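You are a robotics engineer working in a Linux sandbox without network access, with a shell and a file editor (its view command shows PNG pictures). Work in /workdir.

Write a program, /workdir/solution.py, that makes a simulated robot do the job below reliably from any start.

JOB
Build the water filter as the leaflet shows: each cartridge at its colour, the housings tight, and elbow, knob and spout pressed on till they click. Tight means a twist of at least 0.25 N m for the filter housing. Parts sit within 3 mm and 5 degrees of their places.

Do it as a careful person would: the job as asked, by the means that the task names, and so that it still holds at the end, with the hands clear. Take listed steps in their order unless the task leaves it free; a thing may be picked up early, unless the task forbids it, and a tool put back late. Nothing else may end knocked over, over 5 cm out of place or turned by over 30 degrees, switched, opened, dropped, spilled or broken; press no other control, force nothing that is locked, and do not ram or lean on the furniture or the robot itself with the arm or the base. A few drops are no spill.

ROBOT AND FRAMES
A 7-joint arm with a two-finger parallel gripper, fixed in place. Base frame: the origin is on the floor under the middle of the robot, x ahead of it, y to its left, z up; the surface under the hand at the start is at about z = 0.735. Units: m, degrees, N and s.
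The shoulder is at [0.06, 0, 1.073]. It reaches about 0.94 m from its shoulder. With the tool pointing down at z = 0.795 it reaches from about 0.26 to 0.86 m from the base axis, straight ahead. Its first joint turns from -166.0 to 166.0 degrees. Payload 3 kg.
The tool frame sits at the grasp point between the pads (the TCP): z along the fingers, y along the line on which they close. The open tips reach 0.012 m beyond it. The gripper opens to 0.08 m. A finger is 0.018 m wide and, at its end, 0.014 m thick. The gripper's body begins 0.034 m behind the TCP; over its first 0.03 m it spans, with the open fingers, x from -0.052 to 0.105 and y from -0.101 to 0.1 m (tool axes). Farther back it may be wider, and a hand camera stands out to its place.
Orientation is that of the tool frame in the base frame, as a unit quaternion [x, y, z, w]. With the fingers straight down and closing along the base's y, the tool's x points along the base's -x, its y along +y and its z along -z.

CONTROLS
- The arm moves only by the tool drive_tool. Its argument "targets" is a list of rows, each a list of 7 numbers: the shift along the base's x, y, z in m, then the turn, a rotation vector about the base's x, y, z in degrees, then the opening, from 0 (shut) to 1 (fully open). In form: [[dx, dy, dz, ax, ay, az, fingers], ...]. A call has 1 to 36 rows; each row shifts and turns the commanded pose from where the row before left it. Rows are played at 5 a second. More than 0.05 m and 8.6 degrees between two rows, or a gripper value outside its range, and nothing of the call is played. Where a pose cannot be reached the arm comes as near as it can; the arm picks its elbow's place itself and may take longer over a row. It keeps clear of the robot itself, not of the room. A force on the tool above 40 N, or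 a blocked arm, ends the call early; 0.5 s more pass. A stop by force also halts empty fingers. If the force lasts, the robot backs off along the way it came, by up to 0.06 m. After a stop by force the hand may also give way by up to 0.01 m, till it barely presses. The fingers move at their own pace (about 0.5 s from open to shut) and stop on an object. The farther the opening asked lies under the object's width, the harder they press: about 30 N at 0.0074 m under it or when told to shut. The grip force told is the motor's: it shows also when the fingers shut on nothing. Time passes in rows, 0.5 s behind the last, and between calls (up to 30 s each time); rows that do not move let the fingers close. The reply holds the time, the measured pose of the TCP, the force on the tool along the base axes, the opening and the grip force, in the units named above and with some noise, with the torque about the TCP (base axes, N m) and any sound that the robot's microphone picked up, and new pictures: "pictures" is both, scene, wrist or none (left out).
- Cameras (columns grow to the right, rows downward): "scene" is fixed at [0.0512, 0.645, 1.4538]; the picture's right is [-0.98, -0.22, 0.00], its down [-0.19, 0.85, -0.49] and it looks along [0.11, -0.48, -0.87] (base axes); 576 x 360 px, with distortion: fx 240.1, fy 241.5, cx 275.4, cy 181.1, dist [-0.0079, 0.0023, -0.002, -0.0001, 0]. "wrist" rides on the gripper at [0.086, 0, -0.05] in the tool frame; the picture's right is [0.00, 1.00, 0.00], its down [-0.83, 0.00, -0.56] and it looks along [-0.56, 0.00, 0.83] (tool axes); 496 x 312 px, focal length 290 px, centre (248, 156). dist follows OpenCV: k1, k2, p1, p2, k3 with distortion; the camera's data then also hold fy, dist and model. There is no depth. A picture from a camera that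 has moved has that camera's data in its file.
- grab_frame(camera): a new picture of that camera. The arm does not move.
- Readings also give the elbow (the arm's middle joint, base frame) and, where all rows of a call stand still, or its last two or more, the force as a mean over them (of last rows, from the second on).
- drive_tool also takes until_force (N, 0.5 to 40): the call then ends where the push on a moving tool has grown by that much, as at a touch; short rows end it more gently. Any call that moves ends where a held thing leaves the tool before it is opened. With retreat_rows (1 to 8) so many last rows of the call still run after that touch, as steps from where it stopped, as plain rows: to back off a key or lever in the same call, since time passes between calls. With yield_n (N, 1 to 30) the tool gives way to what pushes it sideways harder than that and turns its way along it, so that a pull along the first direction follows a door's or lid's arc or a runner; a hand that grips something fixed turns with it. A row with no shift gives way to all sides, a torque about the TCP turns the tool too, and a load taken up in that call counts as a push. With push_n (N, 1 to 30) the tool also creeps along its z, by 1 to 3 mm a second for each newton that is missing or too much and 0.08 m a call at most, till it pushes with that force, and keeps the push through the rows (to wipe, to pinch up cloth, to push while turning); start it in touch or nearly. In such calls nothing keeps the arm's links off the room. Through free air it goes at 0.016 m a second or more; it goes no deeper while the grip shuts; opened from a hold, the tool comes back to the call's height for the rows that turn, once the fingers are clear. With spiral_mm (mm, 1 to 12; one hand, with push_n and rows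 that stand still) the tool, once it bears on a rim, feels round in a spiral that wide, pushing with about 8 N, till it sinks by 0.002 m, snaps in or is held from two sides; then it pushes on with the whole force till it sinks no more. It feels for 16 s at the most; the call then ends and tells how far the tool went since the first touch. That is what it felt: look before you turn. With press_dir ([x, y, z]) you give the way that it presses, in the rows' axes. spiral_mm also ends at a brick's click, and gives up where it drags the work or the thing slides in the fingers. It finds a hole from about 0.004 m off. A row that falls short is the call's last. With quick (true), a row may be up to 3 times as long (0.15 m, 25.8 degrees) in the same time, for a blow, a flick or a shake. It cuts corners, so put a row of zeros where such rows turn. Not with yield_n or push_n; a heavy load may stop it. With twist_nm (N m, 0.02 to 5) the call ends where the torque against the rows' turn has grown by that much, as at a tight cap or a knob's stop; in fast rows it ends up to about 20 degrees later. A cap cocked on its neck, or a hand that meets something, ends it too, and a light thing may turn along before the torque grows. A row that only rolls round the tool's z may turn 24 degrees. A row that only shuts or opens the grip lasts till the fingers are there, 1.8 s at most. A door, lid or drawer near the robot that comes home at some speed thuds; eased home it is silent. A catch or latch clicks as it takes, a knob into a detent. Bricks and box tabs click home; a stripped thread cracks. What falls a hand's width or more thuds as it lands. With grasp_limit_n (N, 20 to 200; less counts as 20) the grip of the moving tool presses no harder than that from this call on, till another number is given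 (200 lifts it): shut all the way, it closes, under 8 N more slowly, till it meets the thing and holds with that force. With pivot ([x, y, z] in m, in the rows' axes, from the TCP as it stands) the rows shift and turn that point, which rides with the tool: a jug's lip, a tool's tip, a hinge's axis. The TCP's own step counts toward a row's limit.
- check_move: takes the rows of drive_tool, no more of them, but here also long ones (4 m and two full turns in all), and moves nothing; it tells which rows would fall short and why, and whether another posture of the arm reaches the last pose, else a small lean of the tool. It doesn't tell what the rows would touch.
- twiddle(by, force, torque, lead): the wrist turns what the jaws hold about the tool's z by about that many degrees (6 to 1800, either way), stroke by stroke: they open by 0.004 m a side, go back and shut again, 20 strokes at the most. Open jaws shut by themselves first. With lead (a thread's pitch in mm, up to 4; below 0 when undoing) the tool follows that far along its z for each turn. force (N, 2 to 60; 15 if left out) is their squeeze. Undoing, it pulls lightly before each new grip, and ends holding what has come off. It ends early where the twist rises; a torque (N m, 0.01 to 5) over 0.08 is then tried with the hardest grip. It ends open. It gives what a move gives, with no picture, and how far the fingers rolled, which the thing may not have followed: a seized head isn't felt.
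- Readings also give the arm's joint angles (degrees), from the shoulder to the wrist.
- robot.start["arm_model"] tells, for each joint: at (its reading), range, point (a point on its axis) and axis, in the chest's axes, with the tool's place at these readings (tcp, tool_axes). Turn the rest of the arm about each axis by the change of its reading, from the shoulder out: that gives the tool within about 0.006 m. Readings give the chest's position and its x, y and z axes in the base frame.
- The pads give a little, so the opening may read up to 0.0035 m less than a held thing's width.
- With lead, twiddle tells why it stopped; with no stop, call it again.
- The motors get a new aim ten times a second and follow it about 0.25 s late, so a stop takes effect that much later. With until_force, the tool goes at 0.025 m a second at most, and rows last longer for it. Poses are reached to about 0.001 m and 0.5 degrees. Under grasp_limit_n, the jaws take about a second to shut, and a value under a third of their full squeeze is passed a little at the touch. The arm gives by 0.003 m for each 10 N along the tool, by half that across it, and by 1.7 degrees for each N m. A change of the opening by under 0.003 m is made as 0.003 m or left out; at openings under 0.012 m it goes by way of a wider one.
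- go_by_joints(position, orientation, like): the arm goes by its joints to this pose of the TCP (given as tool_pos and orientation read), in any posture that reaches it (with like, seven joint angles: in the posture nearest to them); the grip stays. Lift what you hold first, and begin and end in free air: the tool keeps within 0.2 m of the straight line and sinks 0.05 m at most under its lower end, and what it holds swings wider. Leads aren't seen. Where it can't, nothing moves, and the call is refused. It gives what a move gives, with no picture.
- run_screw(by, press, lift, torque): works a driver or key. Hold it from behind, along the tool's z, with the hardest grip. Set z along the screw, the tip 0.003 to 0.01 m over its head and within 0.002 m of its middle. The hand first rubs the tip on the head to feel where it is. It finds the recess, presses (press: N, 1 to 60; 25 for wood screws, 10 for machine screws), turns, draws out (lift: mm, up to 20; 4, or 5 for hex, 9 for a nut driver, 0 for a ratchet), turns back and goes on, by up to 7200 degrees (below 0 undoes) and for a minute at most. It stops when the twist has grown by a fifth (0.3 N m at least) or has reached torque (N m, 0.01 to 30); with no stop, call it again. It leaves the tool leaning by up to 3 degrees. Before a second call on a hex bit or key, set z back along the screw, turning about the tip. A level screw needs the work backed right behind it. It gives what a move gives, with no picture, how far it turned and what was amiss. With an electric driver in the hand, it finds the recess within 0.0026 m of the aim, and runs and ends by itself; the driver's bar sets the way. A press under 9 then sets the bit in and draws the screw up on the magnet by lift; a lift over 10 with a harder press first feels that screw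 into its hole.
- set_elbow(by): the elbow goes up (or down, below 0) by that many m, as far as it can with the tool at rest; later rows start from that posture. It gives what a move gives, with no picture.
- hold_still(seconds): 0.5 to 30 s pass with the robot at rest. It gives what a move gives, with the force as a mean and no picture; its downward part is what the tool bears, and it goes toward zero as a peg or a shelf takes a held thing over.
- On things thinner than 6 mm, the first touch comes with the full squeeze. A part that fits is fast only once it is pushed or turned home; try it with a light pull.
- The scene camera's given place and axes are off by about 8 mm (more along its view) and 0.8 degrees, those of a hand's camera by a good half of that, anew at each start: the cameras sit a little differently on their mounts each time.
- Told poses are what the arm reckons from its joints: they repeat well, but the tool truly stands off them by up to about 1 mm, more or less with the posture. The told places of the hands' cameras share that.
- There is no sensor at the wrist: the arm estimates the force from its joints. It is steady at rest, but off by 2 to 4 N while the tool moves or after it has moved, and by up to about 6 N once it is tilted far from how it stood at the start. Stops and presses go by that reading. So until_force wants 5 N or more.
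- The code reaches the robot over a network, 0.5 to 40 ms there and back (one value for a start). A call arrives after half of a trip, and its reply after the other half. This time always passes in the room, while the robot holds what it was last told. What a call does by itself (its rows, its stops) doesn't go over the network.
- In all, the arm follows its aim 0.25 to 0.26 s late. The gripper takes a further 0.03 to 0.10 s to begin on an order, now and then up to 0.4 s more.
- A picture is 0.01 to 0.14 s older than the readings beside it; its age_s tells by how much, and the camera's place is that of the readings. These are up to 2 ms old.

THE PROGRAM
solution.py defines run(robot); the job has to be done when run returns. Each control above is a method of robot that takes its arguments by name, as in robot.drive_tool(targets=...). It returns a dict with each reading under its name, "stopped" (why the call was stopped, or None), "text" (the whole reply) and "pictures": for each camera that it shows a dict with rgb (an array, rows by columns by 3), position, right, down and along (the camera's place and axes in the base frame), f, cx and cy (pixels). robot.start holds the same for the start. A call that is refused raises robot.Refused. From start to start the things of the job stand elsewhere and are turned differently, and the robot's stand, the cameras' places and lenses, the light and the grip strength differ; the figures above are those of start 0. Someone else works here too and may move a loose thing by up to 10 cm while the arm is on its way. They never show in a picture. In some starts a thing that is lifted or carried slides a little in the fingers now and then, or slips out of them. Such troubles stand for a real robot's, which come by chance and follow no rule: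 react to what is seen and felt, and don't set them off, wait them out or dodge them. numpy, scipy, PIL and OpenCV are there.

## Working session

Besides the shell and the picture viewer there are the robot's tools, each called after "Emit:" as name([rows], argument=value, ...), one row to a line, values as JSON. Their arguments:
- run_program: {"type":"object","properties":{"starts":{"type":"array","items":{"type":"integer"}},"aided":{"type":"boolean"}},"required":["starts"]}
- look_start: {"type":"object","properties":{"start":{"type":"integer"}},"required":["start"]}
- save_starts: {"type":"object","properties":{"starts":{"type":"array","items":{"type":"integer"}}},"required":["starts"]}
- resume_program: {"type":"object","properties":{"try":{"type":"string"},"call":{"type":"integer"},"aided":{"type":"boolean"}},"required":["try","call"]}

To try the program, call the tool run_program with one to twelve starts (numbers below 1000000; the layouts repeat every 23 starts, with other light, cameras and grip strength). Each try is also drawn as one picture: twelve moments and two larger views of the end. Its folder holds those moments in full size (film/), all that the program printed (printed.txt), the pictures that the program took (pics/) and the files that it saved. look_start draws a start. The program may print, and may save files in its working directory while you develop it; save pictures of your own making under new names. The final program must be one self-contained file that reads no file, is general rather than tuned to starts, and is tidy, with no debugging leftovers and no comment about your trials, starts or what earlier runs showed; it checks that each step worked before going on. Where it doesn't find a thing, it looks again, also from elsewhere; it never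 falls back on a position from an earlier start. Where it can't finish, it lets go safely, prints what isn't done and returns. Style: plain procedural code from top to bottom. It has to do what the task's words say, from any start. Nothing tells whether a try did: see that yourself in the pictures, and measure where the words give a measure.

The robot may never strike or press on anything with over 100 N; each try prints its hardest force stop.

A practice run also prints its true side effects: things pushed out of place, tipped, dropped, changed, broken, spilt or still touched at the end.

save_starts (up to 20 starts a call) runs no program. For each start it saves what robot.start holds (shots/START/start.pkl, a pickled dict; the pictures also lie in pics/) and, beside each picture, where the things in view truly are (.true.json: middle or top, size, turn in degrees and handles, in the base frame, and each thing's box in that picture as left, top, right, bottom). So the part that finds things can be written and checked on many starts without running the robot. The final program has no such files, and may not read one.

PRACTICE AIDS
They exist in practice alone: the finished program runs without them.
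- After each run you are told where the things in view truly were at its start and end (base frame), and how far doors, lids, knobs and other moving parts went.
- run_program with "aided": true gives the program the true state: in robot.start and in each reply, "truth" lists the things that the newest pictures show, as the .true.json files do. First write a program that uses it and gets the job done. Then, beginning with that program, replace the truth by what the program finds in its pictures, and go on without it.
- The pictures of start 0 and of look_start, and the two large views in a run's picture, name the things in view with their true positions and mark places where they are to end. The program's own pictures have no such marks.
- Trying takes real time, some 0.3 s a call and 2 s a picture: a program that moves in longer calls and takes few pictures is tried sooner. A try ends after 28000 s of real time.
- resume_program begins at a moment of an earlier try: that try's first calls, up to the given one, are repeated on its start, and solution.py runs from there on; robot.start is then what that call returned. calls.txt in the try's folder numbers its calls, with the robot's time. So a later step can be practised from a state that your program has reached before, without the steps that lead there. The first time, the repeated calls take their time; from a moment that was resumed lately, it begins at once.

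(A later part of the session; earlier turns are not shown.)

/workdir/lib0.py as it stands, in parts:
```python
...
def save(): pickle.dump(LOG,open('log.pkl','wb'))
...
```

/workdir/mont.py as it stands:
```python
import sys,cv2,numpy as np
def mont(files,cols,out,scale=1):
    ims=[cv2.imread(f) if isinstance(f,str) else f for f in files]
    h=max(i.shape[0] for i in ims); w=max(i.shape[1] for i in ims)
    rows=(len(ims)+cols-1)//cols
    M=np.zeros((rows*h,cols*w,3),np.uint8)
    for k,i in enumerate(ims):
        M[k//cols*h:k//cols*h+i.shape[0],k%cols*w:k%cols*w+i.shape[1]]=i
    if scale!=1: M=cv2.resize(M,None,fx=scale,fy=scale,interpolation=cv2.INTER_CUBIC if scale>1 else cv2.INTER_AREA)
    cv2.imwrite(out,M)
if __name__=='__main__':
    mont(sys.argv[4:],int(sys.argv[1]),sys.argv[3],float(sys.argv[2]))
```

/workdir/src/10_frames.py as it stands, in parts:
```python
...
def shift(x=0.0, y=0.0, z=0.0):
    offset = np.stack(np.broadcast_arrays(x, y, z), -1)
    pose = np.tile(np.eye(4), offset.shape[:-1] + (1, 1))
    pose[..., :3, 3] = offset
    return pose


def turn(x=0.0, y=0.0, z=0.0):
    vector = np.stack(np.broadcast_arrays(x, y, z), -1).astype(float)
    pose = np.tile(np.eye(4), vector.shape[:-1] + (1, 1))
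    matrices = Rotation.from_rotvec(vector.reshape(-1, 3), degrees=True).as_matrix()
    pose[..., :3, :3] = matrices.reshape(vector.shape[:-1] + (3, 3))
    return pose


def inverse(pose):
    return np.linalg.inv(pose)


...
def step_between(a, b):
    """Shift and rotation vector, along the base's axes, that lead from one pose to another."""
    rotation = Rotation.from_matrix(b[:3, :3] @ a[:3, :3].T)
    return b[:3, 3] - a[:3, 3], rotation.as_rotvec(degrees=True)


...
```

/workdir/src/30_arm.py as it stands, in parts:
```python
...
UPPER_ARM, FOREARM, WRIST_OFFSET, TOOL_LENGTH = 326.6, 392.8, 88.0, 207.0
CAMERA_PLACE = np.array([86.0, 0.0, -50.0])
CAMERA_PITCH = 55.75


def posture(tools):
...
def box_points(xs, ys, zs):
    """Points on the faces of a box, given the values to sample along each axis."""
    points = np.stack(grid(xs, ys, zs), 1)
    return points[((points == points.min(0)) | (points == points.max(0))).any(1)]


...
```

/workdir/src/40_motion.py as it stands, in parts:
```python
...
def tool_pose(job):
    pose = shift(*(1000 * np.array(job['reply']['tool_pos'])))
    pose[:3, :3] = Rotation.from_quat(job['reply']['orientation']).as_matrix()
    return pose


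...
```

View /workdir/v/a.png

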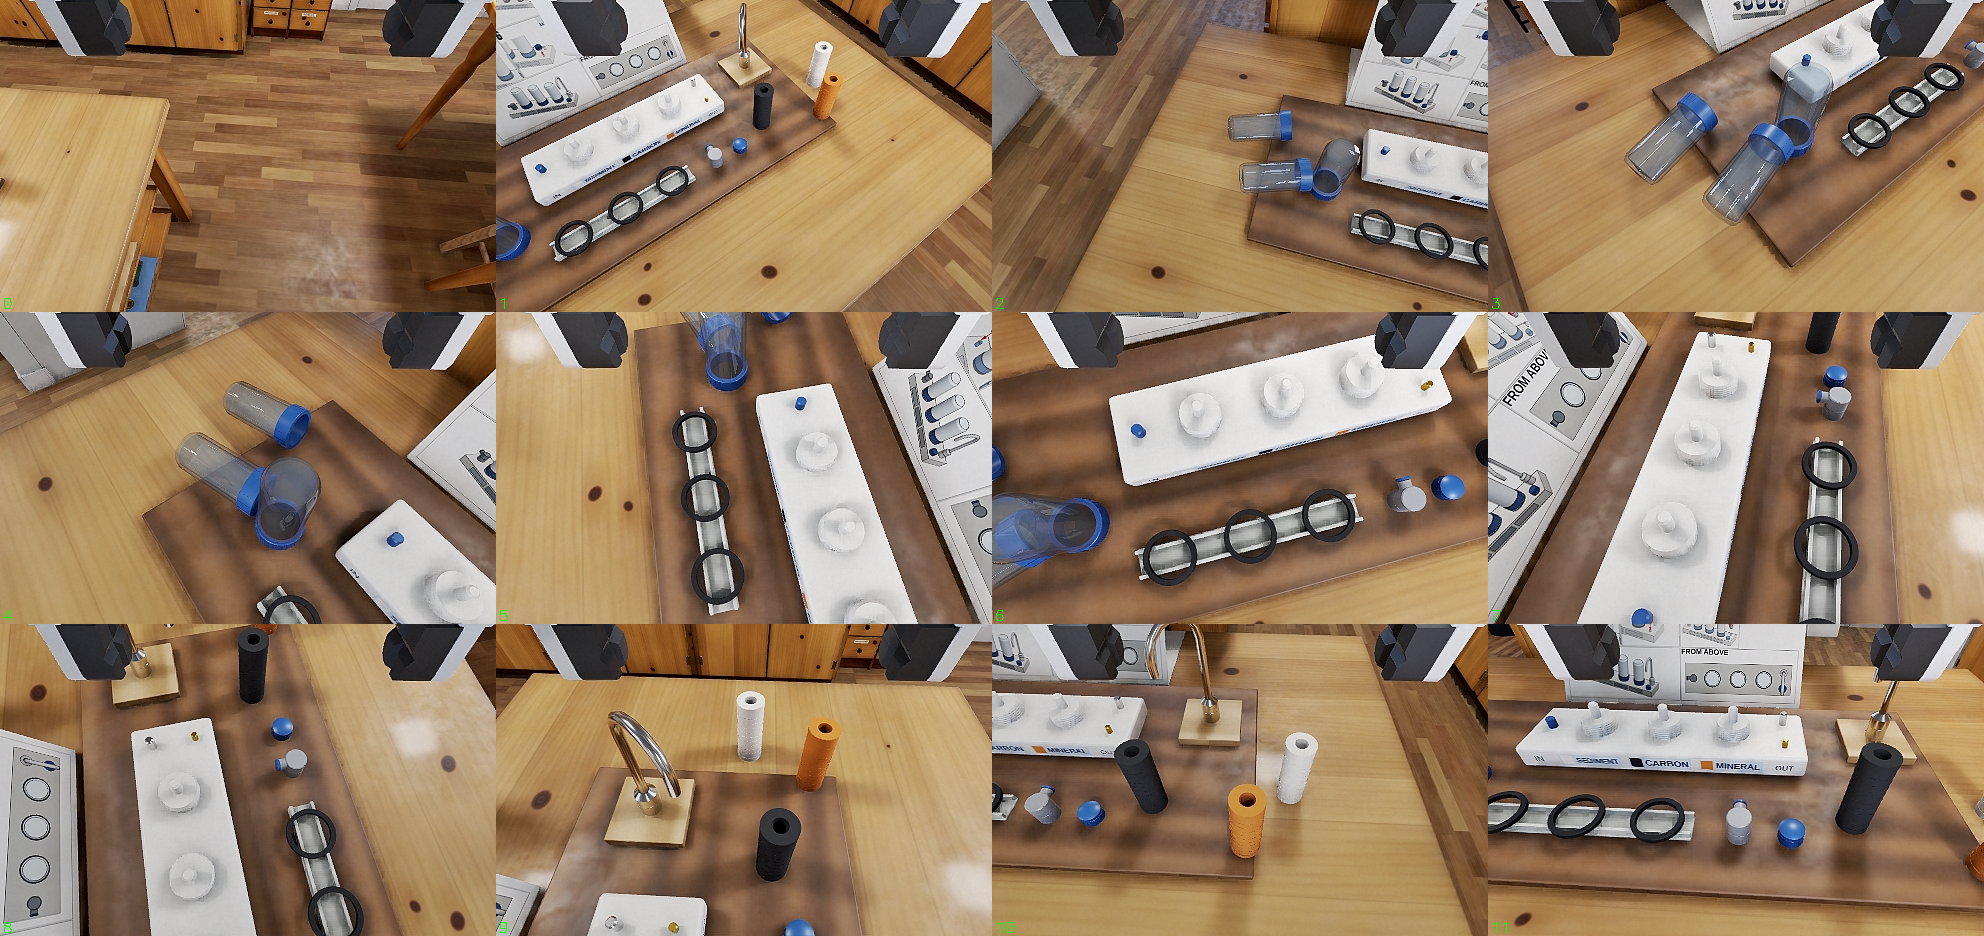

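Emit:
run_program(starts=[0,1,2,4,9,10,11,13,15,18,20], aided=true)

```text
start 0: the program ran to its end; ended at 55 s after 52 calls; force stops 0; side effects: none; picture: runs/016_start0/film.png
truly, at the start (base frame, m): filter base middle [0.651, 0.495, 0.783], turned -45.0 degrees; housing seal middle [0.443, 0.511, 0.762], turned -45.0 degrees; sediment cartridge middle [0.898, 0.206, 0.784], turned -104.0 degrees; housing seal middle [0.506, 0.449, 0.762], turned -45.0 degrees; carbon cartridge middle [0.741, 0.231, 0.796], turned 53.0 degrees; housing seal middle [0.568, 0.387, 0.762], turned -45.0 degrees; mineral cartridge middle [0.697, 0.049, 0.751], turned 136.0 degrees; filter housing middle [0.479, 0.777, 0.774], turned 58.0 degrees; filter housing middle [0.421, 0.616, 0.808], turned -45.0 degrees; filter housing middle [0.343, 0.657, 0.774], turned -146.0 degrees; spout middle [0.841, 0.308, 0.845], turned -85.0 degrees; tap knob middle [0.694, 0.3, 0.756], turned 148.0 degrees; inlet elbow middle [0.63, 0.326, 0.763], turned -135.0 degrees; seal rest middle [0.506, 0.449, 0.753], turned -45.0 degrees
truly, at the end (base frame, m): filter base middle [0.651, 0.495, 0.783], turned -45.0 degrees; housing seal middle [0.443, 0.511, 0.762], turned -45.0 degrees; sediment cartridge middle [0.898, 0.206, 0.784], turned -104.0 degrees; housing seal middle [0.506, 0.449, 0.762], turned -45.0 degrees; carbon cartridge middle [0.741, 0.231, 0.796], turned 53.0 degrees; housing seal middle [0.568, 0.387, 0.762], turned -45.0 degrees; mineral cartridge middle [0.697, 0.049, 0.751], turned 136.0 degrees; filter housing middle [0.479, 0.777, 0.774], turned 58.0 degrees; filter housing middle [0.421, 0.616, 0.808], turned -45.0 degrees; filter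 housing middle [0.343, 0.657, 0.774], turned -146.0 degrees; spout middle [0.841, 0.308, 0.845], turned -85.0 degrees; tap knob middle [0.694, 0.3, 0.756], turned 148.0 degrees; inlet elbow middle [0.63, 0.326, 0.763], turned -135.0 degrees; seal rest middle [0.506, 0.449, 0.753], turned -45.0 degrees; walnut pastry board middle [0.622, 0.467, 0.741], turned -45.0 degrees; spout stand middle [0.877, 0.311, 0.762], turned -45.0 degrees
cpu 0 calls 52 pictures 12 t 55.0

start 1: the program ran to its end; ended at 63 s after 58 calls; force stops 0; side effects: none; picture: runs/016_start1/film.png
truly, at the start (base frame, m): filter base middle [0.65, 0.488, 0.783], turned -46.0 degrees; housing seal middle [0.443, 0.506, 0.762], turned -46.0 degrees; sediment cartridge middle [0.88, 0.15, 0.784], turned 24.0 degrees; housing seal middle [0.505, 0.444, 0.762], turned -46.0 degrees; carbon cartridge middle [0.714, 0.206, 0.796], turned -151.0 degrees; housing seal middle [0.566, 0.381, 0.762], turned -46.0 degrees; mineral cartridge middle [0.744, 0.155, 0.796], turned 4.0 degrees; filter housing middle [0.506, 0.749, 0.774], turned -124.0 degrees; filter housing middle [0.477, 0.65, 0.774], turned 25.0 degrees; filter housing middle [0.319, 0.612, 0.808], turned -46.0 degrees; spout middle [0.839, 0.299, 0.845], turned -86.0 degrees; tap knob middle [0.691, 0.287, 0.756], turned 172.0 degrees; inlet elbow middle [0.641, 0.322, 0.76], turned 135.0 degrees
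truly, at the end (base frame, m): filter base middle [0.65, 0.488, 0.783], turned -46.0 degrees; housing seal middle [0.443, 0.506, 0.762], turned -46.0 degrees; sediment cartridge middle [0.88, 0.15, 0.784], turned 24.0 degrees; housing seal middle [0.505, 0.444, 0.762], turned -46.0 degrees; carbon cartridge middle [0.714, 0.206, 0.796], turned -151.0 degrees; housing seal middle [0.566, 0.381, 0.762], turned -46.0 degrees; mineral cartridge middle [0.744, 0.155, 0.796], turned 4.0 degrees; filter housing middle [0.506, 0.749, 0.774], turned -124.0 degrees; filter housing middle [0.477, 0.65, 0.774], turned 25.0 degrees; filter housing middle [0.319, 0.612, 0.808], turned -46.0 degrees; spout middle [0.839, 0.299, 0.845], turned -86.0 degrees; tap knob middle [0.691, 0.287, 0.756], turned 172.0 degrees; inlet elbow middle [0.641, 0.322, 0.76], turned 135.0 degrees; seal rest middle [0.505, 0.444, 0.753], turned -46.0 degrees; walnut pastry board middle [0.622, 0.46, 0.741], turned -46.0 degrees; spout stand middle [0.875, 0.302, 0.762], turned -46.0 degrees
cpu 0 calls 58 pictures 12 t 62.8

start 2: the program ran to its end; ended at 58 s after 57 calls; force stops 0; side effects: none; picture: runs/016_start2/film.png
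truly, at the start (base frame, m): filter base middle [0.651, 0.495, 0.783], turned -45.0 degrees; housing seal middle [0.443, 0.511, 0.762], turned -45.0 degrees; sediment cartridge middle [0.843, 0.134, 0.784], turned -116.0 degrees; housing seal middle [0.506, 0.449, 0.762], turned -45.0 degrees; carbon cartridge middle [0.73, 0.205, 0.796], turned -114.0 degrees; housing seal middle [0.568, 0.387, 0.762], turned -45.0 degrees; mineral cartridge middle [0.68, 0.109, 0.784], turned -41.0 degrees; filter housing middle [0.366, 0.785, 0.768], turned 135.0 degrees; filter housing middle [0.421, 0.616, 0.808], turned -45.0 degrees; filter housing middle [0.321, 0.566, 0.774], turned -28.0 degrees; spout middle [0.841, 0.308, 0.845], turned -85.0 degrees; tap knob middle [0.665, 0.283, 0.756], turned -45.0 degrees; inlet elbow middle [0.63, 0.326, 0.763], turned -135.0 degrees
truly, at the end (base frame, m): filter base middle [0.651, 0.495, 0.783], turned -45.0 degrees; housing seal middle [0.443, 0.511, 0.762], turned -45.0 degrees; sediment cartridge middle [0.843, 0.134, 0.784], turned -116.0 degrees; housing seal middle [0.506, 0.449, 0.762], turned -45.0 degrees; carbon cartridge middle [0.73, 0.205, 0.796], turned -114.0 degrees; housing seal middle [0.568, 0.387, 0.762], turned -45.0 degrees; mineral cartridge middle [0.68, 0.109, 0.784], turned -41.0 degrees; filter housing middle [0.366, 0.785, 0.768], turned 135.0 degrees; filter housing middle [0.421, 0.616, 0.808], turned -45.0 degrees; filter housing middle [0.321, 0.566, 0.774], turned -28.0 degrees; spout middle [0.841, 0.308, 0.845], turned -85.0 degrees; tap knob middle [0.665, 0.283, 0.756], turned -45.0 degrees; inlet elbow middle [0.63, 0.326, 0.763], turned -135.0 degrees; seal rest middle [0.506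, 0.449, 0.753], turned -45.0 degrees; walnut pastry board middle [0.622, 0.467, 0.741], turned -45.0 degrees; spout stand middle [0.877, 0.311, 0.762], turned -45.0 degrees
cpu 0 calls 57 pictures 12 t 57.9

start 4: the program ran to its end; ended at 62 s after 58 calls; force stops 0; side effects: none; picture: runs/016_start4/film.png
truly, at the start (base frame, m): filter base middle [0.686, 0.389, 0.783], turned -45.0 degrees; housing seal middle [0.479, 0.405, 0.762], turned -45.0 degrees; sediment cartridge middle [0.924, 0.078, 0.784], turned -165.0 degrees; housing seal middle [0.541, 0.343, 0.762], turned -45.0 degrees; carbon cartridge middle [0.76, 0.124, 0.796], turned 52.0 degrees; housing seal middle [0.603, 0.281, 0.762], turned -45.0 degrees; mineral cartridge middle [0.848, 0.046, 0.796], turned -167.0 degrees; filter housing middle [0.503, 0.658, 0.774], turned 14.0 degrees; filter housing middle [0.436, 0.487, 0.774], turned 150.0 degrees; filter housing middle [0.321, 0.515, 0.773], turned -132.0 degrees; spout middle [0.876, 0.202, 0.845], turned -85.0 degrees; tap knob middle [0.7, 0.177, 0.756], turned -45.0 degrees; inlet elbow middle [0.665, 0.22, 0.763], turned -135.0 degrees; seal rest middle [0.541, 0.343, 0.753], turned -45.0 degrees; walnut pastry board middle [0.658, 0.361, 0.741], turned -45.0 degrees
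truly, at the end (base frame, m): filter base middle [0.686, 0.389, 0.783], turned -45.0 degrees; housing seal middle [0.479, 0.405, 0.762], turned -45.0 degrees; sediment cartridge middle [0.924, 0.078, 0.784], turned -165.0 degrees; housing seal middle [0.541, 0.343, 0.762], turned -45.0 degrees; carbon cartridge middle [0.76, 0.124, 0.796], turned 52.0 degrees; housing seal middle [0.603, 0.281, 0.762], turned -45.0 degrees; mineral cartridge middle [0.848, 0.046, 0.796], turned -167.0 degrees; filter housing middle [0.503, 0.658, 0.774], turned 14.0 degrees; filter housing middle [0.436, 0.487, 0.774], turned 150.0 degrees; filter housing middle [0.321, 0.515, 0.773], turned -132.0 degrees; spout middle [0.876, 0.202, 0.845], turned -85.0 degrees; tap knob middle [0.7, 0.177, 0.756], turned -45.0 degrees; inlet elbow middle [0.665, 0.22, 0.763], turned -135.0 degrees; seal rest middle [0.541, 0.343, 0.753], turned -45.0 degrees; walnut pastry board middle [0.658, 0.361, 0.741], turned -45.0 degrees; spout stand middle [0.912, 0.205, 0.762], turned -45.0 degrees
cpu 0 calls 58 pictures 12 t 61.5

start 9: the program ran to its end; ended at 59 s after 58 calls; force stops 0; side effects: none; picture: runs/016_start9/film.png
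truly, at the start (base frame, m): filter base middle [0.642, 0.416, 0.783], turned -44.0 degrees; housing seal middle [0.434, 0.428, 0.762], turned -44.0 degrees; sediment cartridge middle [0.893, 0.038, 0.752], turned 39.0 degrees; housing seal middle [0.498, 0.367, 0.762], turned -44.0 degrees; carbon cartridge middle [0.575, 0.089, 0.752], turned -45.0 degrees; housing seal middle [0.561, 0.306, 0.762], turned -44.0 degrees; mineral cartridge middle [0.819, -0.032, 0.751], turned 46.0 degrees; filter housing middle [0.327, 0.685, 0.768], turned 139.0 degrees; filter housing middle [0.41, 0.533, 0.808], turned -44.0 degrees; filter housing middle [0.325, 0.57, 0.774], turned -118.0 degrees; spout middle [0.835, 0.232, 0.845], turned -84.0 degrees; tap knob middle [0.683, 0.203, 0.756], turned 8.0 degrees; inlet elbow middle [0.624, 0.246, 0.763], turned -134.0 degrees; seal rest middle [0.498, 0.367, 0.753], turned -44.0 degrees
truly, at the end (base frame, m): filter base middle [0.642, 0.416, 0.783], turned -44.0 degrees; housing seal middle [0.434, 0.428, 0.762], turned -44.0 degrees; sediment cartridge middle [0.893, 0.038, 0.752], turned 39.0 degrees; housing seal middle [0.498, 0.367, 0.762], turned -44.0 degrees; carbon cartridge middle [0.575, 0.089, 0.752], turned -45.0 degrees; housing seal middle [0.561, 0.306, 0.762], turned -44.0 degrees; mineral cartridge middle [0.819, -0.032, 0.751], turned 46.0 degrees; filter housing middle [0.327, 0.685, 0.768], turned 139.0 degrees; filter housing middle [0.41, 0.533, 0.808], turned -44.0 degrees; filter housing middle [0.325, 0.57, 0.774], turned -118.0 degrees; spout middle [0.835, 0.232, 0.845], turned -84.0 degrees; tap knob middle [0.683, 0.203, 0.756], turned 8.0 degrees; inlet elbow middle [0.624, 0.246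, 0.763], turned -134.0 degrees; seal rest middle [0.498, 0.367, 0.753], turned -44.0 degrees; walnut pastry board middle [0.614, 0.387, 0.741], turned -44.0 degrees; spout stand middle [0.871, 0.235, 0.762], turned -44.0 degrees
cpu 0 calls 58 pictures 12 t 58.8

start 10: the program ran to its end; ended at 58 s after 60 calls; force stops 0; side effects: none; picture: runs/016_start10/film.png
truly, at the start (base frame, m): filter base middle [0.573, 0.482, 0.783], turned -44.0 degrees; housing seal middle [0.373, 0.511, 0.762], turned -45.0 degrees; sediment cartridge middle [0.862, 0.162, 0.751], turned 44.0 degrees; housing seal middle [0.435, 0.449, 0.762], turned -45.0 degrees; carbon cartridge middle [0.541, 0.151, 0.751], turned 135.0 degrees; housing seal middle [0.497, 0.387, 0.762], turned -45.0 degrees; mineral cartridge middle [0.714, 0.175, 0.796], turned 26.0 degrees; filter housing middle [0.277, 0.748, 0.769], turned 135.0 degrees; filter housing middle [0.35, 0.616, 0.808], turned -45.0 degrees; filter housing middle [0.236, 0.644, 0.774], turned 135.0 degrees; spout middle [0.77, 0.308, 0.845], turned -85.0 degrees; tap knob middle [0.594, 0.283, 0.756], turned -45.0 degrees; inlet elbow middle [0.564, 0.329, 0.76], turned 69.0 degrees
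truly, at the end (base frame, m): filter base middle [0.573, 0.482, 0.783], turned -44.0 degrees; housing seal middle [0.373, 0.511, 0.762], turned -45.0 degrees; sediment cartridge middle [0.862, 0.162, 0.751], turned 44.0 degrees; housing seal middle [0.435, 0.449, 0.762], turned -45.0 degrees; carbon cartridge middle [0.541, 0.151, 0.751], turned 135.0 degrees; housing seal middle [0.497, 0.387, 0.762], turned -45.0 degrees; mineral cartridge middle [0.714, 0.175, 0.796], turned 26.0 degrees; filter housing middle [0.277, 0.748, 0.769], turned 135.0 degrees; filter housing middle [0.35, 0.616, 0.808], turned -45.0 degrees; filter housing middle [0.236, 0.644, 0.774], turned 135.0 degrees; spout middle [0.77, 0.308, 0.845], turned -85.0 degrees; tap knob middle [0.594, 0.283, 0.756], turned -45.0 degrees; inlet elbow middle [0.564, 0.329, 0.76], turned 69.0 degrees; seal rest middle [0.435, 0.449, 0.753], turned -45.0 degrees; walnut pastry board middle [0.552, 0.467, 0.741], turned -45.0 degrees; spout stand middle [0.806, 0.311, 0.762], turned -45.0 degrees
cpu 0 calls 60 pictures 12 t 58.1

start 11: the program ran to its end; ended at 57 s after 57 calls; force stops 0; side effects: none; picture: runs/016_start11/film.png
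truly, at the start (base frame, m): filter base middle [0.702, 0.484, 0.783], turned -50.0 degrees; housing seal middle [0.479, 0.476, 0.762], turned -45.0 degrees; sediment cartridge middle [0.93, 0.15, 0.784], turned 44.0 degrees; housing seal middle [0.541, 0.414, 0.762], turned -45.0 degrees; carbon cartridge middle [0.716, 0.17, 0.796], turned -58.0 degrees; housing seal middle [0.603, 0.351, 0.762], turned -45.0 degrees; mineral cartridge middle [0.762, 0.034, 0.784], turned -75.0 degrees; filter housing middle [0.456, 0.58, 0.808], turned -45.0 degrees; filter housing middle [0.368, 0.629, 0.774], turned 135.0 degrees; spout middle [0.876, 0.272, 0.845], turned -85.0 degrees; tap knob middle [0.7, 0.247, 0.756], turned -45.0 degrees; inlet elbow middle [0.685, 0.32, 0.76], turned 141.0 degrees; seal rest middle [0.541, 0.414, 0.753], turned -45.0 degrees
truly, at the end (base frame, m): filter base middle [0.702, 0.484, 0.783], turned -50.0 degrees; housing seal middle [0.479, 0.476, 0.762], turned -45.0 degrees; sediment cartridge middle [0.93, 0.15, 0.784], turned 44.0 degrees; housing seal middle [0.541, 0.414, 0.762], turned -45.0 degrees; carbon cartridge middle [0.716, 0.17, 0.796], turned -58.0 degrees; housing seal middle [0.603, 0.351, 0.762], turned -45.0 degrees; mineral cartridge middle [0.762, 0.034, 0.784], turned -75.0 degrees; filter housing middle [0.423, 0.774, 0.768], turned 135.0 degrees; filter housing middle [0.456, 0.58, 0.808], turned -45.0 degrees; filter housing middle [0.368, 0.629, 0.774], turned 135.0 degrees; spout middle [0.876, 0.272, 0.845], turned -85.0 degrees; tap knob middle [0.7, 0.247, 0.756], turned -45.0 degrees; inlet elbow middle [0.685, 0.32, 0.76], turned 141.0 degrees; seal rest middle [0.541, 0.414, 0.753], turned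 -45.0 degrees; walnut pastry board middle [0.658, 0.431, 0.741], turned -45.0 degrees; spout stand middle [0.912, 0.276, 0.762], turned -45.0 degrees
cpu 0 calls 57 pictures 12 t 57.5

start 13: the program ran to its end; ended at 63 s after 60 calls; force stops 0; side effects: none; picture: runs/016_start13/film.png
truly, at the start (base frame, m): filter base middle [0.686, 0.46, 0.783], turned -45.0 degrees; housing seal middle [0.479, 0.476, 0.762], turned -45.0 degrees; sediment cartridge middle [0.891, 0.062, 0.751], turned 22.0 degrees; housing seal middle [0.541, 0.414, 0.762], turned -45.0 degrees; carbon cartridge middle [0.737, 0.156, 0.796], turned -83.0 degrees; housing seal middle [0.603, 0.351, 0.762], turned -45.0 degrees; mineral cartridge middle [0.856, 0.023, 0.752], turned -142.0 degrees; filter housing middle [0.514, 0.699, 0.774], turned 146.0 degrees; filter housing middle [0.483, 0.591, 0.774], turned -156.0 degrees; filter housing middle [0.354, 0.529, 0.774], turned -57.0 degrees; spout middle [0.876, 0.273, 0.845], turned -85.0 degrees; tap knob middle [0.7, 0.247, 0.756], turned -45.0 degrees; inlet elbow middle [0.665, 0.29, 0.763], turned -135.0 degrees
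truly, at the end (base frame, m): filter base middle [0.686, 0.46, 0.783], turned -45.0 degrees; housing seal middle [0.479, 0.476, 0.762], turned -45.0 degrees; sediment cartridge middle [0.891, 0.062, 0.751], turned 22.0 degrees; housing seal middle [0.541, 0.414, 0.762], turned -45.0 degrees; carbon cartridge middle [0.737, 0.156, 0.796], turned -83.0 degrees; housing seal middle [0.603, 0.351, 0.762], turned -45.0 degrees; mineral cartridge middle [0.856, 0.023, 0.752], turned -142.0 degrees; filter housing middle [0.514, 0.699, 0.774], turned 146.0 degrees; filter housing middle [0.483, 0.591, 0.774], turned -156.0 degrees; filter housing middle [0.354, 0.529, 0.774], turned -57.0 degrees; spout middle [0.876, 0.273, 0.845], turned -85.0 degrees; tap knob middle [0.7, 0.247, 0.756], turned -45.0 degrees; inlet elbow middle [0.665, 0.29, 0.763], turned -135.0 degrees; seal rest middle [0.541, 0.414, 0.753], turned -45.0 degrees; walnut pastry board middle [0.658, 0.431, 0.741], turned -45.0 degrees; spout stand middle [0.912, 0.276, 0.762], turned -45.0 degrees
cpu 0 calls 60 pictures 12 t 62.9

start 15: the program ran to its end; ended at 62 s after 58 calls; force stops 0; side effects: none; picture: runs/016_start15/film.png
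truly, at the start (base frame, m): filter base middle [0.651, 0.495, 0.783], turned -45.0 degrees; housing seal middle [0.443, 0.511, 0.762], turned -45.0 degrees; sediment cartridge middle [0.827, 0.219, 0.796], turned -45.0 degrees; housing seal middle [0.506, 0.449, 0.762], turned -45.0 degrees; carbon cartridge middle [0.663, 0.162, 0.784], turned -67.0 degrees; housing seal middle [0.568, 0.387, 0.762], turned -45.0 degrees; mineral cartridge middle [0.771, 0.182, 0.796], turned 149.0 degrees; filter housing middle [0.434, 0.762, 0.774], turned 44.0 degrees; filter housing middle [0.46, 0.644, 0.774], turned -143.0 degrees; filter housing middle [0.34, 0.589, 0.774], turned 11.0 degrees; spout middle [0.841, 0.308, 0.845], turned -85.0 degrees; tap knob middle [0.671, 0.265, 0.756], turned -120.0 degrees; inlet elbow middle [0.655, 0.356, 0.76], turned -23.0 degrees; seal rest middle [0.506, 0.449, 0.753], turned -45.0 degrees; walnut pastry board middle [0.622, 0.467, 0.741], turned -45.0 degrees
truly, at the end (base frame, m): filter base middle [0.651, 0.495, 0.783], turned -45.0 degrees; housing seal middle [0.443, 0.511, 0.762], turned -45.0 degrees; sediment cartridge middle [0.827, 0.219, 0.796], turned -45.0 degrees; housing seal middle [0.506, 0.449, 0.762], turned -45.0 degrees; carbon cartridge middle [0.663, 0.162, 0.784], turned -67.0 degrees; housing seal middle [0.568, 0.387, 0.762], turned -45.0 degrees; mineral cartridge middle [0.771, 0.182, 0.796], turned 149.0 degrees; filter housing middle [0.434, 0.762, 0.774], turned 44.0 degrees; filter housing middle [0.46, 0.644, 0.774], turned -143.0 degrees; filter housing middle [0.34, 0.589, 0.774], turned 11.0 degrees; spout middle [0.841, 0.308, 0.845], turned -85.0 degrees; tap knob middle [0.671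, 0.265, 0.756], turned -120.0 degrees; inlet elbow middle [0.655, 0.356, 0.76], turned -23.0 degrees; seal rest middle [0.506, 0.449, 0.753], turned -45.0 degrees; walnut pastry board middle [0.622, 0.467, 0.741], turned -45.0 degrees; spout stand middle [0.877, 0.311, 0.762], turned -45.0 degrees
cpu 0 calls 58 pictures 12 t 61.6

start 18: the program ran to its end; ended at 60 s after 59 calls; force stops 0; side effects: none; picture: runs/016_start18/film.png
truly, at the start (base frame, m): filter base middle [0.629, 0.465, 0.783], turned 121.0 degrees; housing seal middle [0.408, 0.476, 0.762], turned -45.0 degrees; sediment cartridge middle [0.784, 0.159, 0.796], turned 12.0 degrees; housing seal middle [0.47, 0.414, 0.762], turned -45.0 degrees; carbon cartridge middle [0.611, 0.141, 0.784], turned -61.0 degrees; housing seal middle [0.533, 0.351, 0.762], turned -45.0 degrees; mineral cartridge middle [0.716, 0.035, 0.784], turned 93.0 degrees; filter housing middle [0.3, 0.734, 0.762], turned -115.0 degrees; filter housing middle [0.385, 0.58, 0.808], turned -45.0 degrees; filter housing middle [0.297, 0.539, 0.774], turned 15.0 degrees; spout middle [0.806, 0.272, 0.845], turned -85.0 degrees; tap knob middle [0.629, 0.247, 0.756], turned -45.0 degrees; inlet elbow middle [0.603, 0.301, 0.76], turned 50.0 degrees; seal rest middle [0.47, 0.414, 0.753], turned -45.0 degrees; walnut pastry board middle [0.587, 0.431, 0.741], turned -45.0 degrees
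truly, at the end (base frame, m): filter base middle [0.629, 0.465, 0.783], turned 121.0 degrees; housing seal middle [0.408, 0.476, 0.762], turned -45.0 degrees; sediment cartridge middle [0.784, 0.159, 0.796], turned 12.0 degrees; housing seal middle [0.47, 0.414, 0.762], turned -45.0 degrees; carbon cartridge middle [0.611, 0.141, 0.784], turned -61.0 degrees; housing seal middle [0.533, 0.351, 0.762], turned -45.0 degrees; mineral cartridge middle [0.716, 0.035, 0.784], turned 93.0 degrees; filter housing middle [0.3, 0.734, 0.762], turned -115.0 degrees; filter housing middle [0.385, 0.58, 0.808], turned -45.0 degrees; filter housing middle [0.297, 0.539, 0.774], turned 15.0 degrees; spout middle [0.806, 0.272, 0.845], turned -85.0 degrees; tap knob middle [0.629, 0.247, 0.756], turned -45.0 degrees; inlet elbow middle [0.603, 0.301, 0.76], turned 50.0 degrees; seal rest middle [0.47, 0.414, 0.753], turned -45.0 degrees; walnut pastry board middle [0.587, 0.431, 0.741], turned -45.0 degrees; spout stand middle [0.842, 0.276, 0.762], turned -45.0 degrees
cpu 0 calls 59 pictures 12 t 60.0

start 20: the program ran to its end; ended at 59 s after 60 calls; force stops 0; side effects: none; picture: runs/016_start20/film.png
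truly, at the start (base frame, m): filter base middle [0.685, 0.373, 0.783], turned -46.0 degrees; housing seal middle [0.478, 0.392, 0.762], turned -46.0 degrees; sediment cartridge middle [0.944, 0.057, 0.784], turned 106.0 degrees; housing seal middle [0.539, 0.329, 0.762], turned -46.0 degrees; carbon cartridge middle [0.719, 0.053, 0.796], turned 66.0 degrees; housing seal middle [0.601, 0.266, 0.762], turned -46.0 degrees; mineral cartridge middle [0.804, 0.073, 0.796], turned -88.0 degrees; filter housing middle [0.464, 0.624, 0.773], turned 162.0 degrees; filter housing middle [0.501, 0.543, 0.774], turned -29.0 degrees; filter housing middle [0.347, 0.481, 0.774], turned 107.0 degrees; spout middle [0.873, 0.185, 0.845], turned -86.0 degrees; tap knob middle [0.708, 0.155, 0.756], turned -11.0 degrees; inlet elbow middle [0.676, 0.235, 0.76], turned 5.0 degrees; seal rest middle [0.539, 0.329, 0.753], turned -46.0 degrees
truly, at the end (base frame, m): filter base middle [0.685, 0.373, 0.783], turned -46.0 degrees; housing seal middle [0.478, 0.392, 0.762], turned -46.0 degrees; sediment cartridge middle [0.944, 0.057, 0.784], turned 106.0 degrees; housing seal middle [0.539, 0.329, 0.762], turned -46.0 degrees; carbon cartridge middle [0.719, 0.053, 0.796], turned 66.0 degrees; housing seal middle [0.601, 0.266, 0.762], turned -46.0 degrees; mineral cartridge middle [0.804, 0.073, 0.796], turned -88.0 degrees; filter housing middle [0.464, 0.624, 0.773], turned 162.0 degrees; filter housing middle [0.501, 0.543, 0.774], turned -29.0 degrees; filter housing middle [0.347, 0.481, 0.774], turned 107.0 degrees; spout middle [0.873, 0.185, 0.845], turned -86.0 degrees; tap knob middle [0.708, 0.155, 0.756], turned -11.0 degrees; inlet elbow middle [0.676, 0.235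, 0.76], turned 5.0 degrees; seal rest middle [0.539, 0.329, 0.753], turned -46.0 degrees; walnut pastry board middle [0.656, 0.345, 0.741], turned -46.0 degrees; spout stand middle [0.909, 0.187, 0.762], turned -46.0 degrees
cpu 0 calls 60 pictures 12 t 59.4
```

```bash
cd /workdir; cat > src/50_pictures.py <<'E'
# ---------------------------------------------------------------------------- pictures


def read_picture(picture, opening):
    """A wrist picture with the camera's told pose, and a mask of the pixels that the fingers leave free."""
    pose = shift(*(1000 * np.array(picture['position'])))
    pose[:3, :3] = Rotation.from_matrix(np.array([picture[axis] for axis in ('right', 'down', 'along')]).T).as_matrix()
    view = {'rgb': np.asarray(picture['rgb'], np.uint8), 'told': pose, 'focal': picture['f'],
            'centre': np.array([picture['cx'], picture['cy']]) - 0.5}
    free = np.ones(view['rgb'].shape[:2], np.uint8)
    for side in (-1, 1):
        corners = box_points((-12, 12), side * (opening / 2 + np.array([-4, 24])), (-20, 16))
        pixels = project(view, CAMERA_MOUNT, corners)
        cv2.fillConvexPoly(free, cv2.convexHull(np.round(pixels).astype(np.int32)), 0)
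    view['free'] = free
    return view


def camera_of(job, view):
    return view['told'] @ job['mount']


def project(view, camera, points):
    local = (points - camera[:3, 3]) @ camera[:3, :3]
    return local[..., :2] / np.maximum(local[..., 2:], 1.0) * view['focal'] + view['centre']


def rays(view, camera, pixels):
    return np.c_[(pixels - view['centre']) / view['focal'], np.ones(len(pixels))] @ camera[:3, :3].T


def plane_map(view, camera, corner, cell):
    """Homography from the cells of a level map, which begins at a corner, to the picture's pixels."""
    lens = np.array([[view['focal'], 0, view['centre'][0]], [0, view['focal'], view['centre'][1]], [0, 0, 1]])
    return lens @ camera[:3, :3].T @ np.c_[[cell, 0, 0], [0, cell, 0], corner - camera[:3, 3]]


def flatten(image, homography, size):
    return cv2.warpPerspective(image, homography, size, flags=cv2.INTER_LINEAR | cv2.WARP_INVERSE_MAP)


def table_marks(view):
    """Marks on the table top: their pixels, their places on the table and their descriptions."""
    camera = view['told']
    ahead = camera[:3, 3] + camera[:3, 2] * (TABLE - camera[2, 3]) / camera[2, 2]
    corner = ahead - [400, 400, 0]
    homography = plane_map(view, camera, corner, 1.25)
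    grey = flatten(cv2.cvtColor(view['rgb'], cv2.COLOR_RGB2GRAY), homography, (640, 640))
    mask = cv2.erode(flatten(view['free'], homography, (640, 640)), np.ones((15, 15), np.uint8))
    finder = cv2.SIFT_create(1500, contrastThreshold=0.008, enable_precise_upscale=True)
    marks = {mark.pt: mark for mark in finder.detect(grey, mask) if mark.size < 16}
    for mark in marks.values():
        mark.angle = 0
    marks, descriptions = finder.compute(grey, list(marks.values()))
    cells = np.array([mark.pt for mark in marks]).reshape(-1, 2)
    pixels = np.c_[cells, np.ones(len(cells))] @ homography.T
    return pixels[:, :2] / pixels[:, 2:], corner[:2] + 1.25 * cells, descriptions


def calibrate(job, views):
    """Finds how the camera truly sits on the hand, from marks that several pictures share."""
    marks = [table_marks(view) for view in views]
    pairs = []
    for i, (pixels, places, looks) in enumerate(marks):
        for j, (other_pixels, other_places, other_looks) in enumerate(marks[:i]):
            if min(len(pixels), len(other_pixels)) < 10:
                continue
            found = cv2.BFMatcher().knnMatch(looks, other_looks, k=2)
            a, b = np.array([(m.queryIdx, m.trainIdx) for m, n in found if m.distance < 0.7 * n.distance],
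                            int).reshape(-1, 2).T
            near = np.linalg.norm(places[a] - other_places[b], axis=1) < 60
            pairs.append((views[i], pixels[a[near]], views[j], other_pixels[b[near]]))

    def misses(values):
        mount = shift(*values[:3]) @ turn(*values[3:])
        errors = [values / [40, 40, 40, 6, 6, 6]]
        for view, pixels, other, other_pixels in pairs:
            first, second = view['told'] @ mount, other['told'] @ mount
            a, b = rays(view, first, pixels), rays(other, second, other_pixels)
            base = second[:3, 3] - first[:3, 3]
            scale = np.sqrt(np.sum(np.cross(a, base) ** 2 + np.cross(b, base) ** 2, 1))
            errors.append(view['focal'] * (np.cross(a, b) @ base) / scale)
        return np.concatenate(errors)

    values = np.zeros(6)
    for scale in (3, 1, 0.3):
        result = least_squares(misses, values, loss='cauchy', f_scale=scale, x_scale=[1, 1, 1, 0.2, 0.2, 0.2])
        values = result.x
    job['mount'] = shift(*values[:3]) @ turn(*values[3:])
    job['dbg'] = result
    return np.sum(np.abs(result.fun) < 0.5) > 150


E
python3 - <<'E'
s=open('/workdir/src/30_arm.py').read()
s=s.replace("""CAMERA_PLACE = np.array([86.0, 0.0, -50.0])
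CAMERA_PITCH = 55.75
""","""CAMERA_PITCH = 55.75
CAMERA_MOUNT = shift(86, 0, -50) @ turn(y=CAMERA_PITCH - 90) @ turn(z=90)
""")
open('/workdir/src/30_arm.py','w').write(s)
E
echo "TABLE = 735.0" > src/20_parts.py
cat > off.py <<'E'
import glob,pickle,os,types,numpy as np,cv2,time
np.set_printoptions(precision=2,suppress=True,linewidth=200)
S=types.ModuleType('S'); src=''.join(open(f).read() for f in sorted(glob.glob('/workdir/src/[0-9]*.py')))
open('/workdir/v/cat.py','w').write(src); exec(compile(src,'/workdir/v/cat.py','exec'),S.__dict__)
SURV=sorted(glob.glob('/workdir/runs/01[56]_*'),key=lambda r:int(r.split('start')[1]))
def load(run):
    L=pickle.load(open(run+'/log.pkl','rb'))
    V=[]
    for l in L:
        v=S.read_picture(l['pictures']['wrist'],l['width']*1000); v['log']=l; V.append(v)
    return V
def truths(V):
    T={}
    for v in V:
        for t in v['log']['truth']: T[(t['name'],tuple(t['centre']) if 'housing' in t['name'] else 0)]=t
    return list(T.values())
def job_of(run,V):
    f=run+'/mount.npy'; job={}
    if os.path.exists(f): job['mount']=np.load(f)
    else: S.calibrate(job,V[:12])
    return job
E
cat > t_cal.py <<'E'
from off import *
for run in SURV:
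    V=load(run); job={}; t=time.time(); ok=S.calibrate(job,V); r=job['dbg']; J=r.jac
    M=job['mount']; np.save(run+'/mount.npy',M)
    j1,j2={}, {}; S.calibrate(j1,V[0::2]); S.calibrate(j2,V[1::2])
    # finger tip row/cols
    g=np.median([v['rgb'].astype(float) for v in V],0)
    print(run[-7:],ok,r.x,len(r.fun),(np.abs(r.fun)<.5).sum(),np.median(np.abs(r.fun)).round(2),np.sqrt(np.diag(np.linalg.inv(J.T@J)))*.25,'half diff',j1['dbg'].x-j2['dbg'].x,round(time.time()-t))
print(V[0]['told']); print(S.tool_pose({'reply':V[0]['log']})@S.CAMERA_MOUNT)
E
python3 t_cal.py
```

```text
_start0 True [ 1.87  3.01  4.1   0.61 -0.11 -0.39] 747 386 0.48 [0.07 0.25 0.31 0.03 0.01 0.01] half diff [ 1.23 -2.69  2.95 -0.29 -0.05  0.02] 5
_start1 True [ 1.17  0.64  7.68 -0.15  0.22  0.06] 618 291 0.57 [0.18 0.28 0.34 0.03 0.02 0.01] half diff [ 2.69 -1.54  9.66  0.22 -0.16  0.03] 6
_start2 True [-0.5   1.69  0.15 -0.43  0.06 -0.5 ] 612 276 0.58 [0.16 0.26 0.35 0.03 0.02 0.02] half diff [-0.03  3.06 -3.1   0.18 -0.11  0.08] 5
_start3 True [-0.26 -2.64  2.64 -0.29 -0.01 -0.28] 727 379 0.47 [0.18 0.2  0.33 0.03 0.02 0.01] half diff [-3.81  3.23 -4.61  0.15  0.5   0.12] 5
_start4 True [-1.38  3.63  4.11 -0.47 -0.03  0.31] 733 326 0.63 [0.18 0.23 0.3  0.03 0.02 0.01] half diff [ 0.1  -0.22 -1.72 -0.19 -0.08 -0.03] 6
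_start9 True [-3.43  2.25 -3.95 -0.01 -0.32  0.18] 663 339 0.48 [0.2  0.24 0.28 0.03 0.03 0.01] half diff [ 2.53  0.41 -4.27 -0.2  -0.46 -0.16] 6
start10 True [ 1.51 -0.84  7.91  0.19  0.24  0.36] 733 381 0.46 [0.16 0.19 0.24 0.02 0.02 0.01] half diff [-2.28  1.7  -3.01  0.08  0.26  0.1 ] 5
start11 True [ 8.13 -0.54  3.82 -0.45 -0.54  0.17] 723 368 0.49 [0.16 0.3  0.35 0.03 0.02 0.01] half diff [ 2.01  2.65  0.06  0.4  -0.21  0.15] 6
start13 True [-3.94  0.81  3.19 -0.12  0.01  0.4 ] 672 332 0.52 [0.21 0.27 0.33 0.03 0.03 0.01] half diff [ 0.68  4.35 -8.07  0.1  -0.21  0.14] 6
start14 True [ 2.41  1.19 11.12 -0.42 -0.   -0.2 ] 443 227 0.47 [0.24 0.28 0.34 0.03 0.03 0.02] half diff [ -5.29   2.89 -22.51  -0.75   0.17  -0.44] 6
start15 True [ 1.66  2.    2.47 -0.34  0.13  0.41] 784 395 0.49 [0.15 0.26 0.32 0.03 0.02 0.01] half diff [ 0.38 -1.21  2.05 -0.08 -0.04  0.11] 6
start18 True [ 4.07 -2.54  3.5   0.13  0.1   0.27] 892 396 0.64 [0.16 0.23 0.28 0.02 0.02 0.01] half diff [ 1.06 -2.35  2.09 -0.02 -0.19  0.07] 6
start20 True [ 1.4   2.92 -0.77  0.52  0.25  0.28] 579 290 0.5 [0.24 0.28 0.37 0.03 0.03 0.02] half diff [ 0.09 -1.2  -2.51 -0.35  0.04 -0.25] 6
[[   0.64    0.66    0.39  357.8 ]
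 [   0.76   -0.56   -0.32 -250.4 ]
 [   0.01    0.5    -0.87 1237.  ]
 [   0.      0.      0.      1.  ]]
[[   0.64    0.66    0.39  358.66]
 [   0.77   -0.56   -0.32 -251.39]
 [   0.01    0.5    -0.87 1236.54]
 [   0.      0.      0.      1.  ]]
```

```bash
cd /workdir; cat > t1.py <<'E'
from off import *
V=load(SURV[0])
for v in V:
    d=S.inverse(S.tool_pose({'reply':v['log']})@S.CAMERA_MOUNT)@v['told']
    print(*S.step_between(np.eye(4),d),{k:x for k,x in v['log']['pictures']['wrist'].items() if k in('age_s','f','cx','cy','fy','dist')})
L=pickle.load(open('runs/005_start3/log.pkl','rb'))
for l in L[:8]:
    v=S.read_picture(l['pictures']['wrist'],80)
    d=S.inverse(S.tool_pose({'reply':l})@S.CAMERA_MOUNT)@v['told']
    print(*S.step_between(np.eye(4),d))
ims=[]
for run in SURV[:6]:
    V=load(run); g=np.median([v['rgb'] for v in V],0).astype(np.uint8); g[V[0]['free']==0,0]+=0
    e=cv2.morphologyEx(V[0]['free'],cv2.MORPH_GRADIENT,np.ones((2,2),np.uint8))>0; g[e]=(0,255,0)
    ims.append(g[215:,:,::-1])
from mont import mont
mont(ims,2,'v/a.png',2)
E
python3 t1.py
```

```text
[ 0.81 -0.01 -0.38] [ 0.01 -0.01  0.09] {'f': 290.4, 'cx': 248.0, 'cy': 156.0, 'age_s': 0.034}
[ 0.64  0.48 -0.24] [-0.06  0.06 -0.05] {'f': 290.4, 'cx': 248.0, 'cy': 156.0, 'age_s': 0.034}
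[-0.    1.06 -0.31] [ 0.04 -0.13 -0.05] {'f': 290.4, 'cx': 248.0, 'cy': 156.0, 'age_s': 0.023}
[ 0.55  0.57 -0.41] [-0.03 -0.03  0.01] {'f': 290.4, 'cx': 248.0, 'cy': 156.0, 'age_s': 0.025}
[-0.66  0.72 -0.24] [ 0.08 -0.09  0.01] {'f': 290.4, 'cx': 248.0, 'cy': 156.0, 'age_s': 0.032}
[-0.86  0.27 -0.58] [ 0.07 -0.03  0.09] {'f': 290.4, 'cx': 248.0, 'cy': 156.0, 'age_s': 0.02}
[ 0.    1.09 -0.34] [0.   0.05 0.06] {'f': 290.4, 'cx': 248.0, 'cy': 156.0, 'age_s': 0.043}
[ 0.6   0.57 -0.19] [-0.02  0.08  0.03] {'f': 290.4, 'cx': 248.0, 'cy': 156.0, 'age_s': 0.02}
[ 0.84  0.02 -0.66] [-0.05  0.03  0.05] {'f': 290.4, 'cx': 248.0, 'cy': 156.0, 'age_s': 0.024}
[ 1.07  0.02 -0.27] [-0.12  0.02  0.05] {'f': 290.4, 'cx': 248.0, 'cy': 156.0, 'age_s': 0.028}
[-0.15  1.04 -0.03] [ 0.03 -0.04 -0.07] {'f': 290.4, 'cx': 248.0, 'cy': 156.0, 'age_s': 0.036}
[-0.06  0.76  0.  ] [-0.    0.02  0.02] {'f': 290.4, 'cx': 248.0, 'cy': 156.0, 'age_s': 0.029}
[-0.11 -0.89 -0.49] [ 0.02 -0.11 -0.06]
[-0.31 -0.88 -0.98] [ 0.01 -0.01 -0.08]
[ 0.54 -0.74 -1.01] [ 0.03  0.06 -0.05]
[ 0.97  0.47 -0.75] [ 0.16  0.15 -0.05]
[ 1.3  -0.22 -0.59] [ 0.08  0.02 -0.1 ]
[-0.81 -0.46 -0.88] [-0.01  0.02 -0.1 ]
[-1.16  0.5  -0.32] [-0.04  0.03 -0.15]
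[-1.2   0.55 -0.97] [ 0.02  0.03 -0.14]
```

View /workdir/v/a.png

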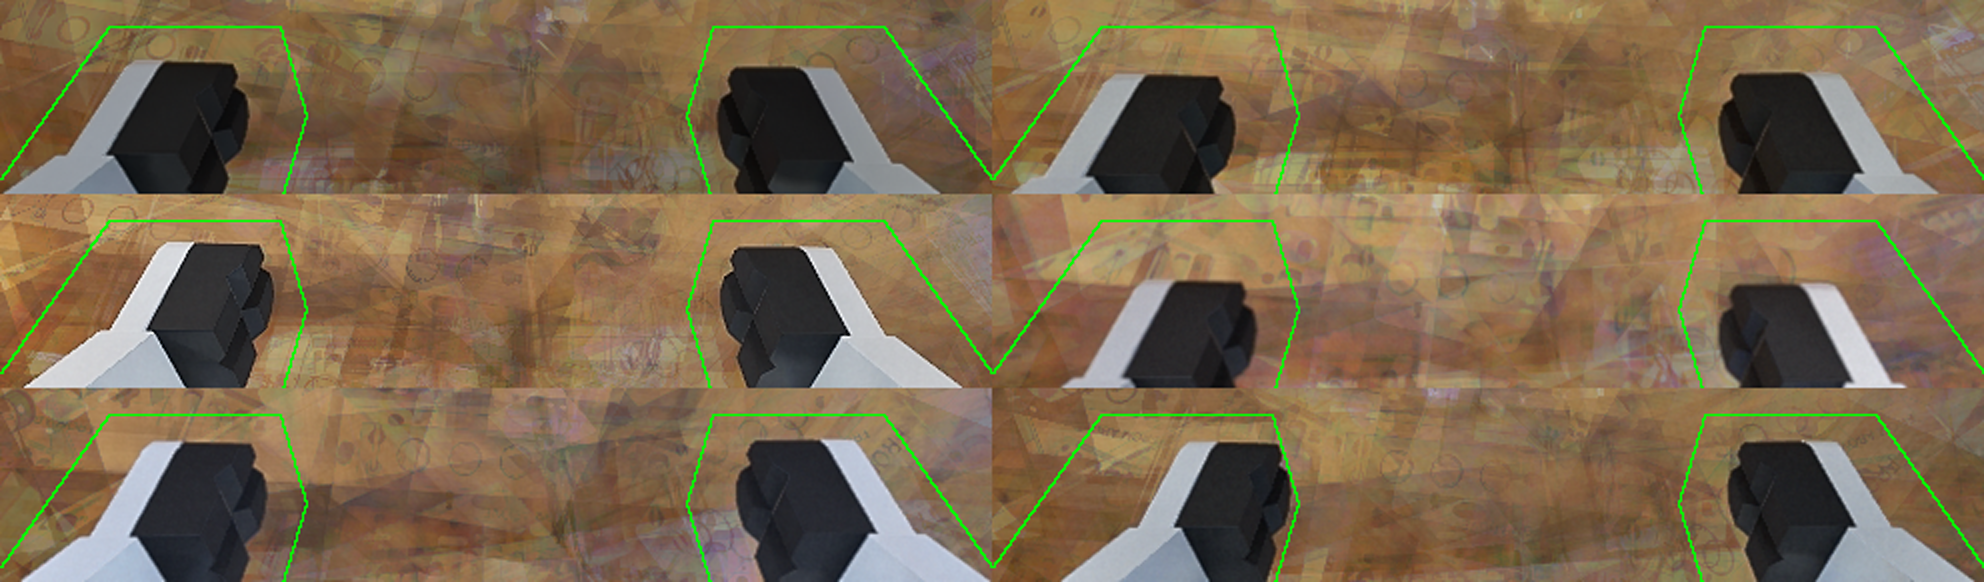

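```bash
cd /workdir; cat > t1.py <<'E'
from off import *
for run in SURV[:5]:
    V=load(run); D=[]
    for v in V:
        D.append((v['told']@S.inverse(S.CAMERA_MOUNT))[:3,3]-1000*np.array(v['log']['tool_pos']))
    print(np.mean(D,0),np.std(D,0), (V[0]['told']@S.inverse(S.CAMERA_MOUNT))[:3,3], V[0]['log']['pictures']['wrist']['position'])
print(np.array(D))
for k in range(6):
    d=pickle.load(open(f'shots/{k}/start.pkl','rb')); v=S.read_picture(d['pictures']['wrist'],80)
    print((v['told']@S.inverse(S.CAMERA_MOUNT))[:3,3]-1000*np.array(d['tool_pos']), d['chest position'])
L=pickle.load(open('runs/005_start3/log.pkl','rb'))
print(np.array([(S.read_picture(l['pictures']['wrist'],80)['told']@S.inverse(S.CAMERA_MOUNT))[:3,3]-1000*np.array(l['tool_pos']) for l in L[:10]]))
E
python3 t1.py
```

```text
[0.47 0.66 0.54] [0.18 0.12 0.12] [ 422.02 -302.91 1181.51] [ 0.36 -0.25  1.24]
[-1.02 -0.47  0.59] [0.22 0.14 0.18] [ 420.31 -304.4  1181.1 ] [ 0.36 -0.25  1.24]
[0.61 0.31 0.48] [0.19 0.21 0.15] [ 421.57 -303.5  1182.18] [ 0.36 -0.25  1.24]
[-1.17 -0.27  0.57] [0.17 0.21 0.19] [ 420.48 -303.21 1181.27] [ 0.36 -0.25  1.24]
[ 0.67 -0.25  0.45] [0.18 0.24 0.17] [ 423.4  -303.41 1181.09] [ 0.36 -0.25  1.24]
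[[ 0.6  -0.21  0.39]
 [ 0.67 -0.41  0.22]
 [ 0.62 -0.53  0.45]
 [ 0.42 -0.41  0.76]
 [ 0.87 -0.58  0.43]
 [ 0.8  -0.37  0.49]
 [ 0.57 -0.4   0.44]
 [ 0.77  0.1   0.59]
 [ 0.53  0.16  0.52]
 [ 0.39  0.04  0.64]
 [ 1.06 -0.34  0.36]
 [ 0.67 -0.09  0.08]]
[0.1  0.66 0.6 ] [-0.0001, 0.0001, 1.073]
[-1.36 -0.46  0.39] [0.0, 0.0001, 1.073]
[0.47 0.3  0.74] [0.0001, 0.0002, 1.0731]
[-1.31 -0.1   0.58] [0.0001, 0.0001, 1.0729]
[ 0.29 -0.16  0.48] [0.0002, -0.0001, 1.0731]
[-0.66  0.81  0.39] [-0.0001, -0.0002, 1.0731]
[[-0.96 -0.25  0.39]
 [-1.26 -0.28  0.4 ]
 [-1.31 -0.35  0.46]
 [-1.24 -0.13  0.65]
 [-1.41 -0.39  0.5 ]
 [-1.09  0.1   0.54]
 [-1.   -0.31  0.59]
 [-1.06 -0.43  0.99]
 [-1.57 -0.07  0.47]
 [-1.2  -0.16  0.37]]
```

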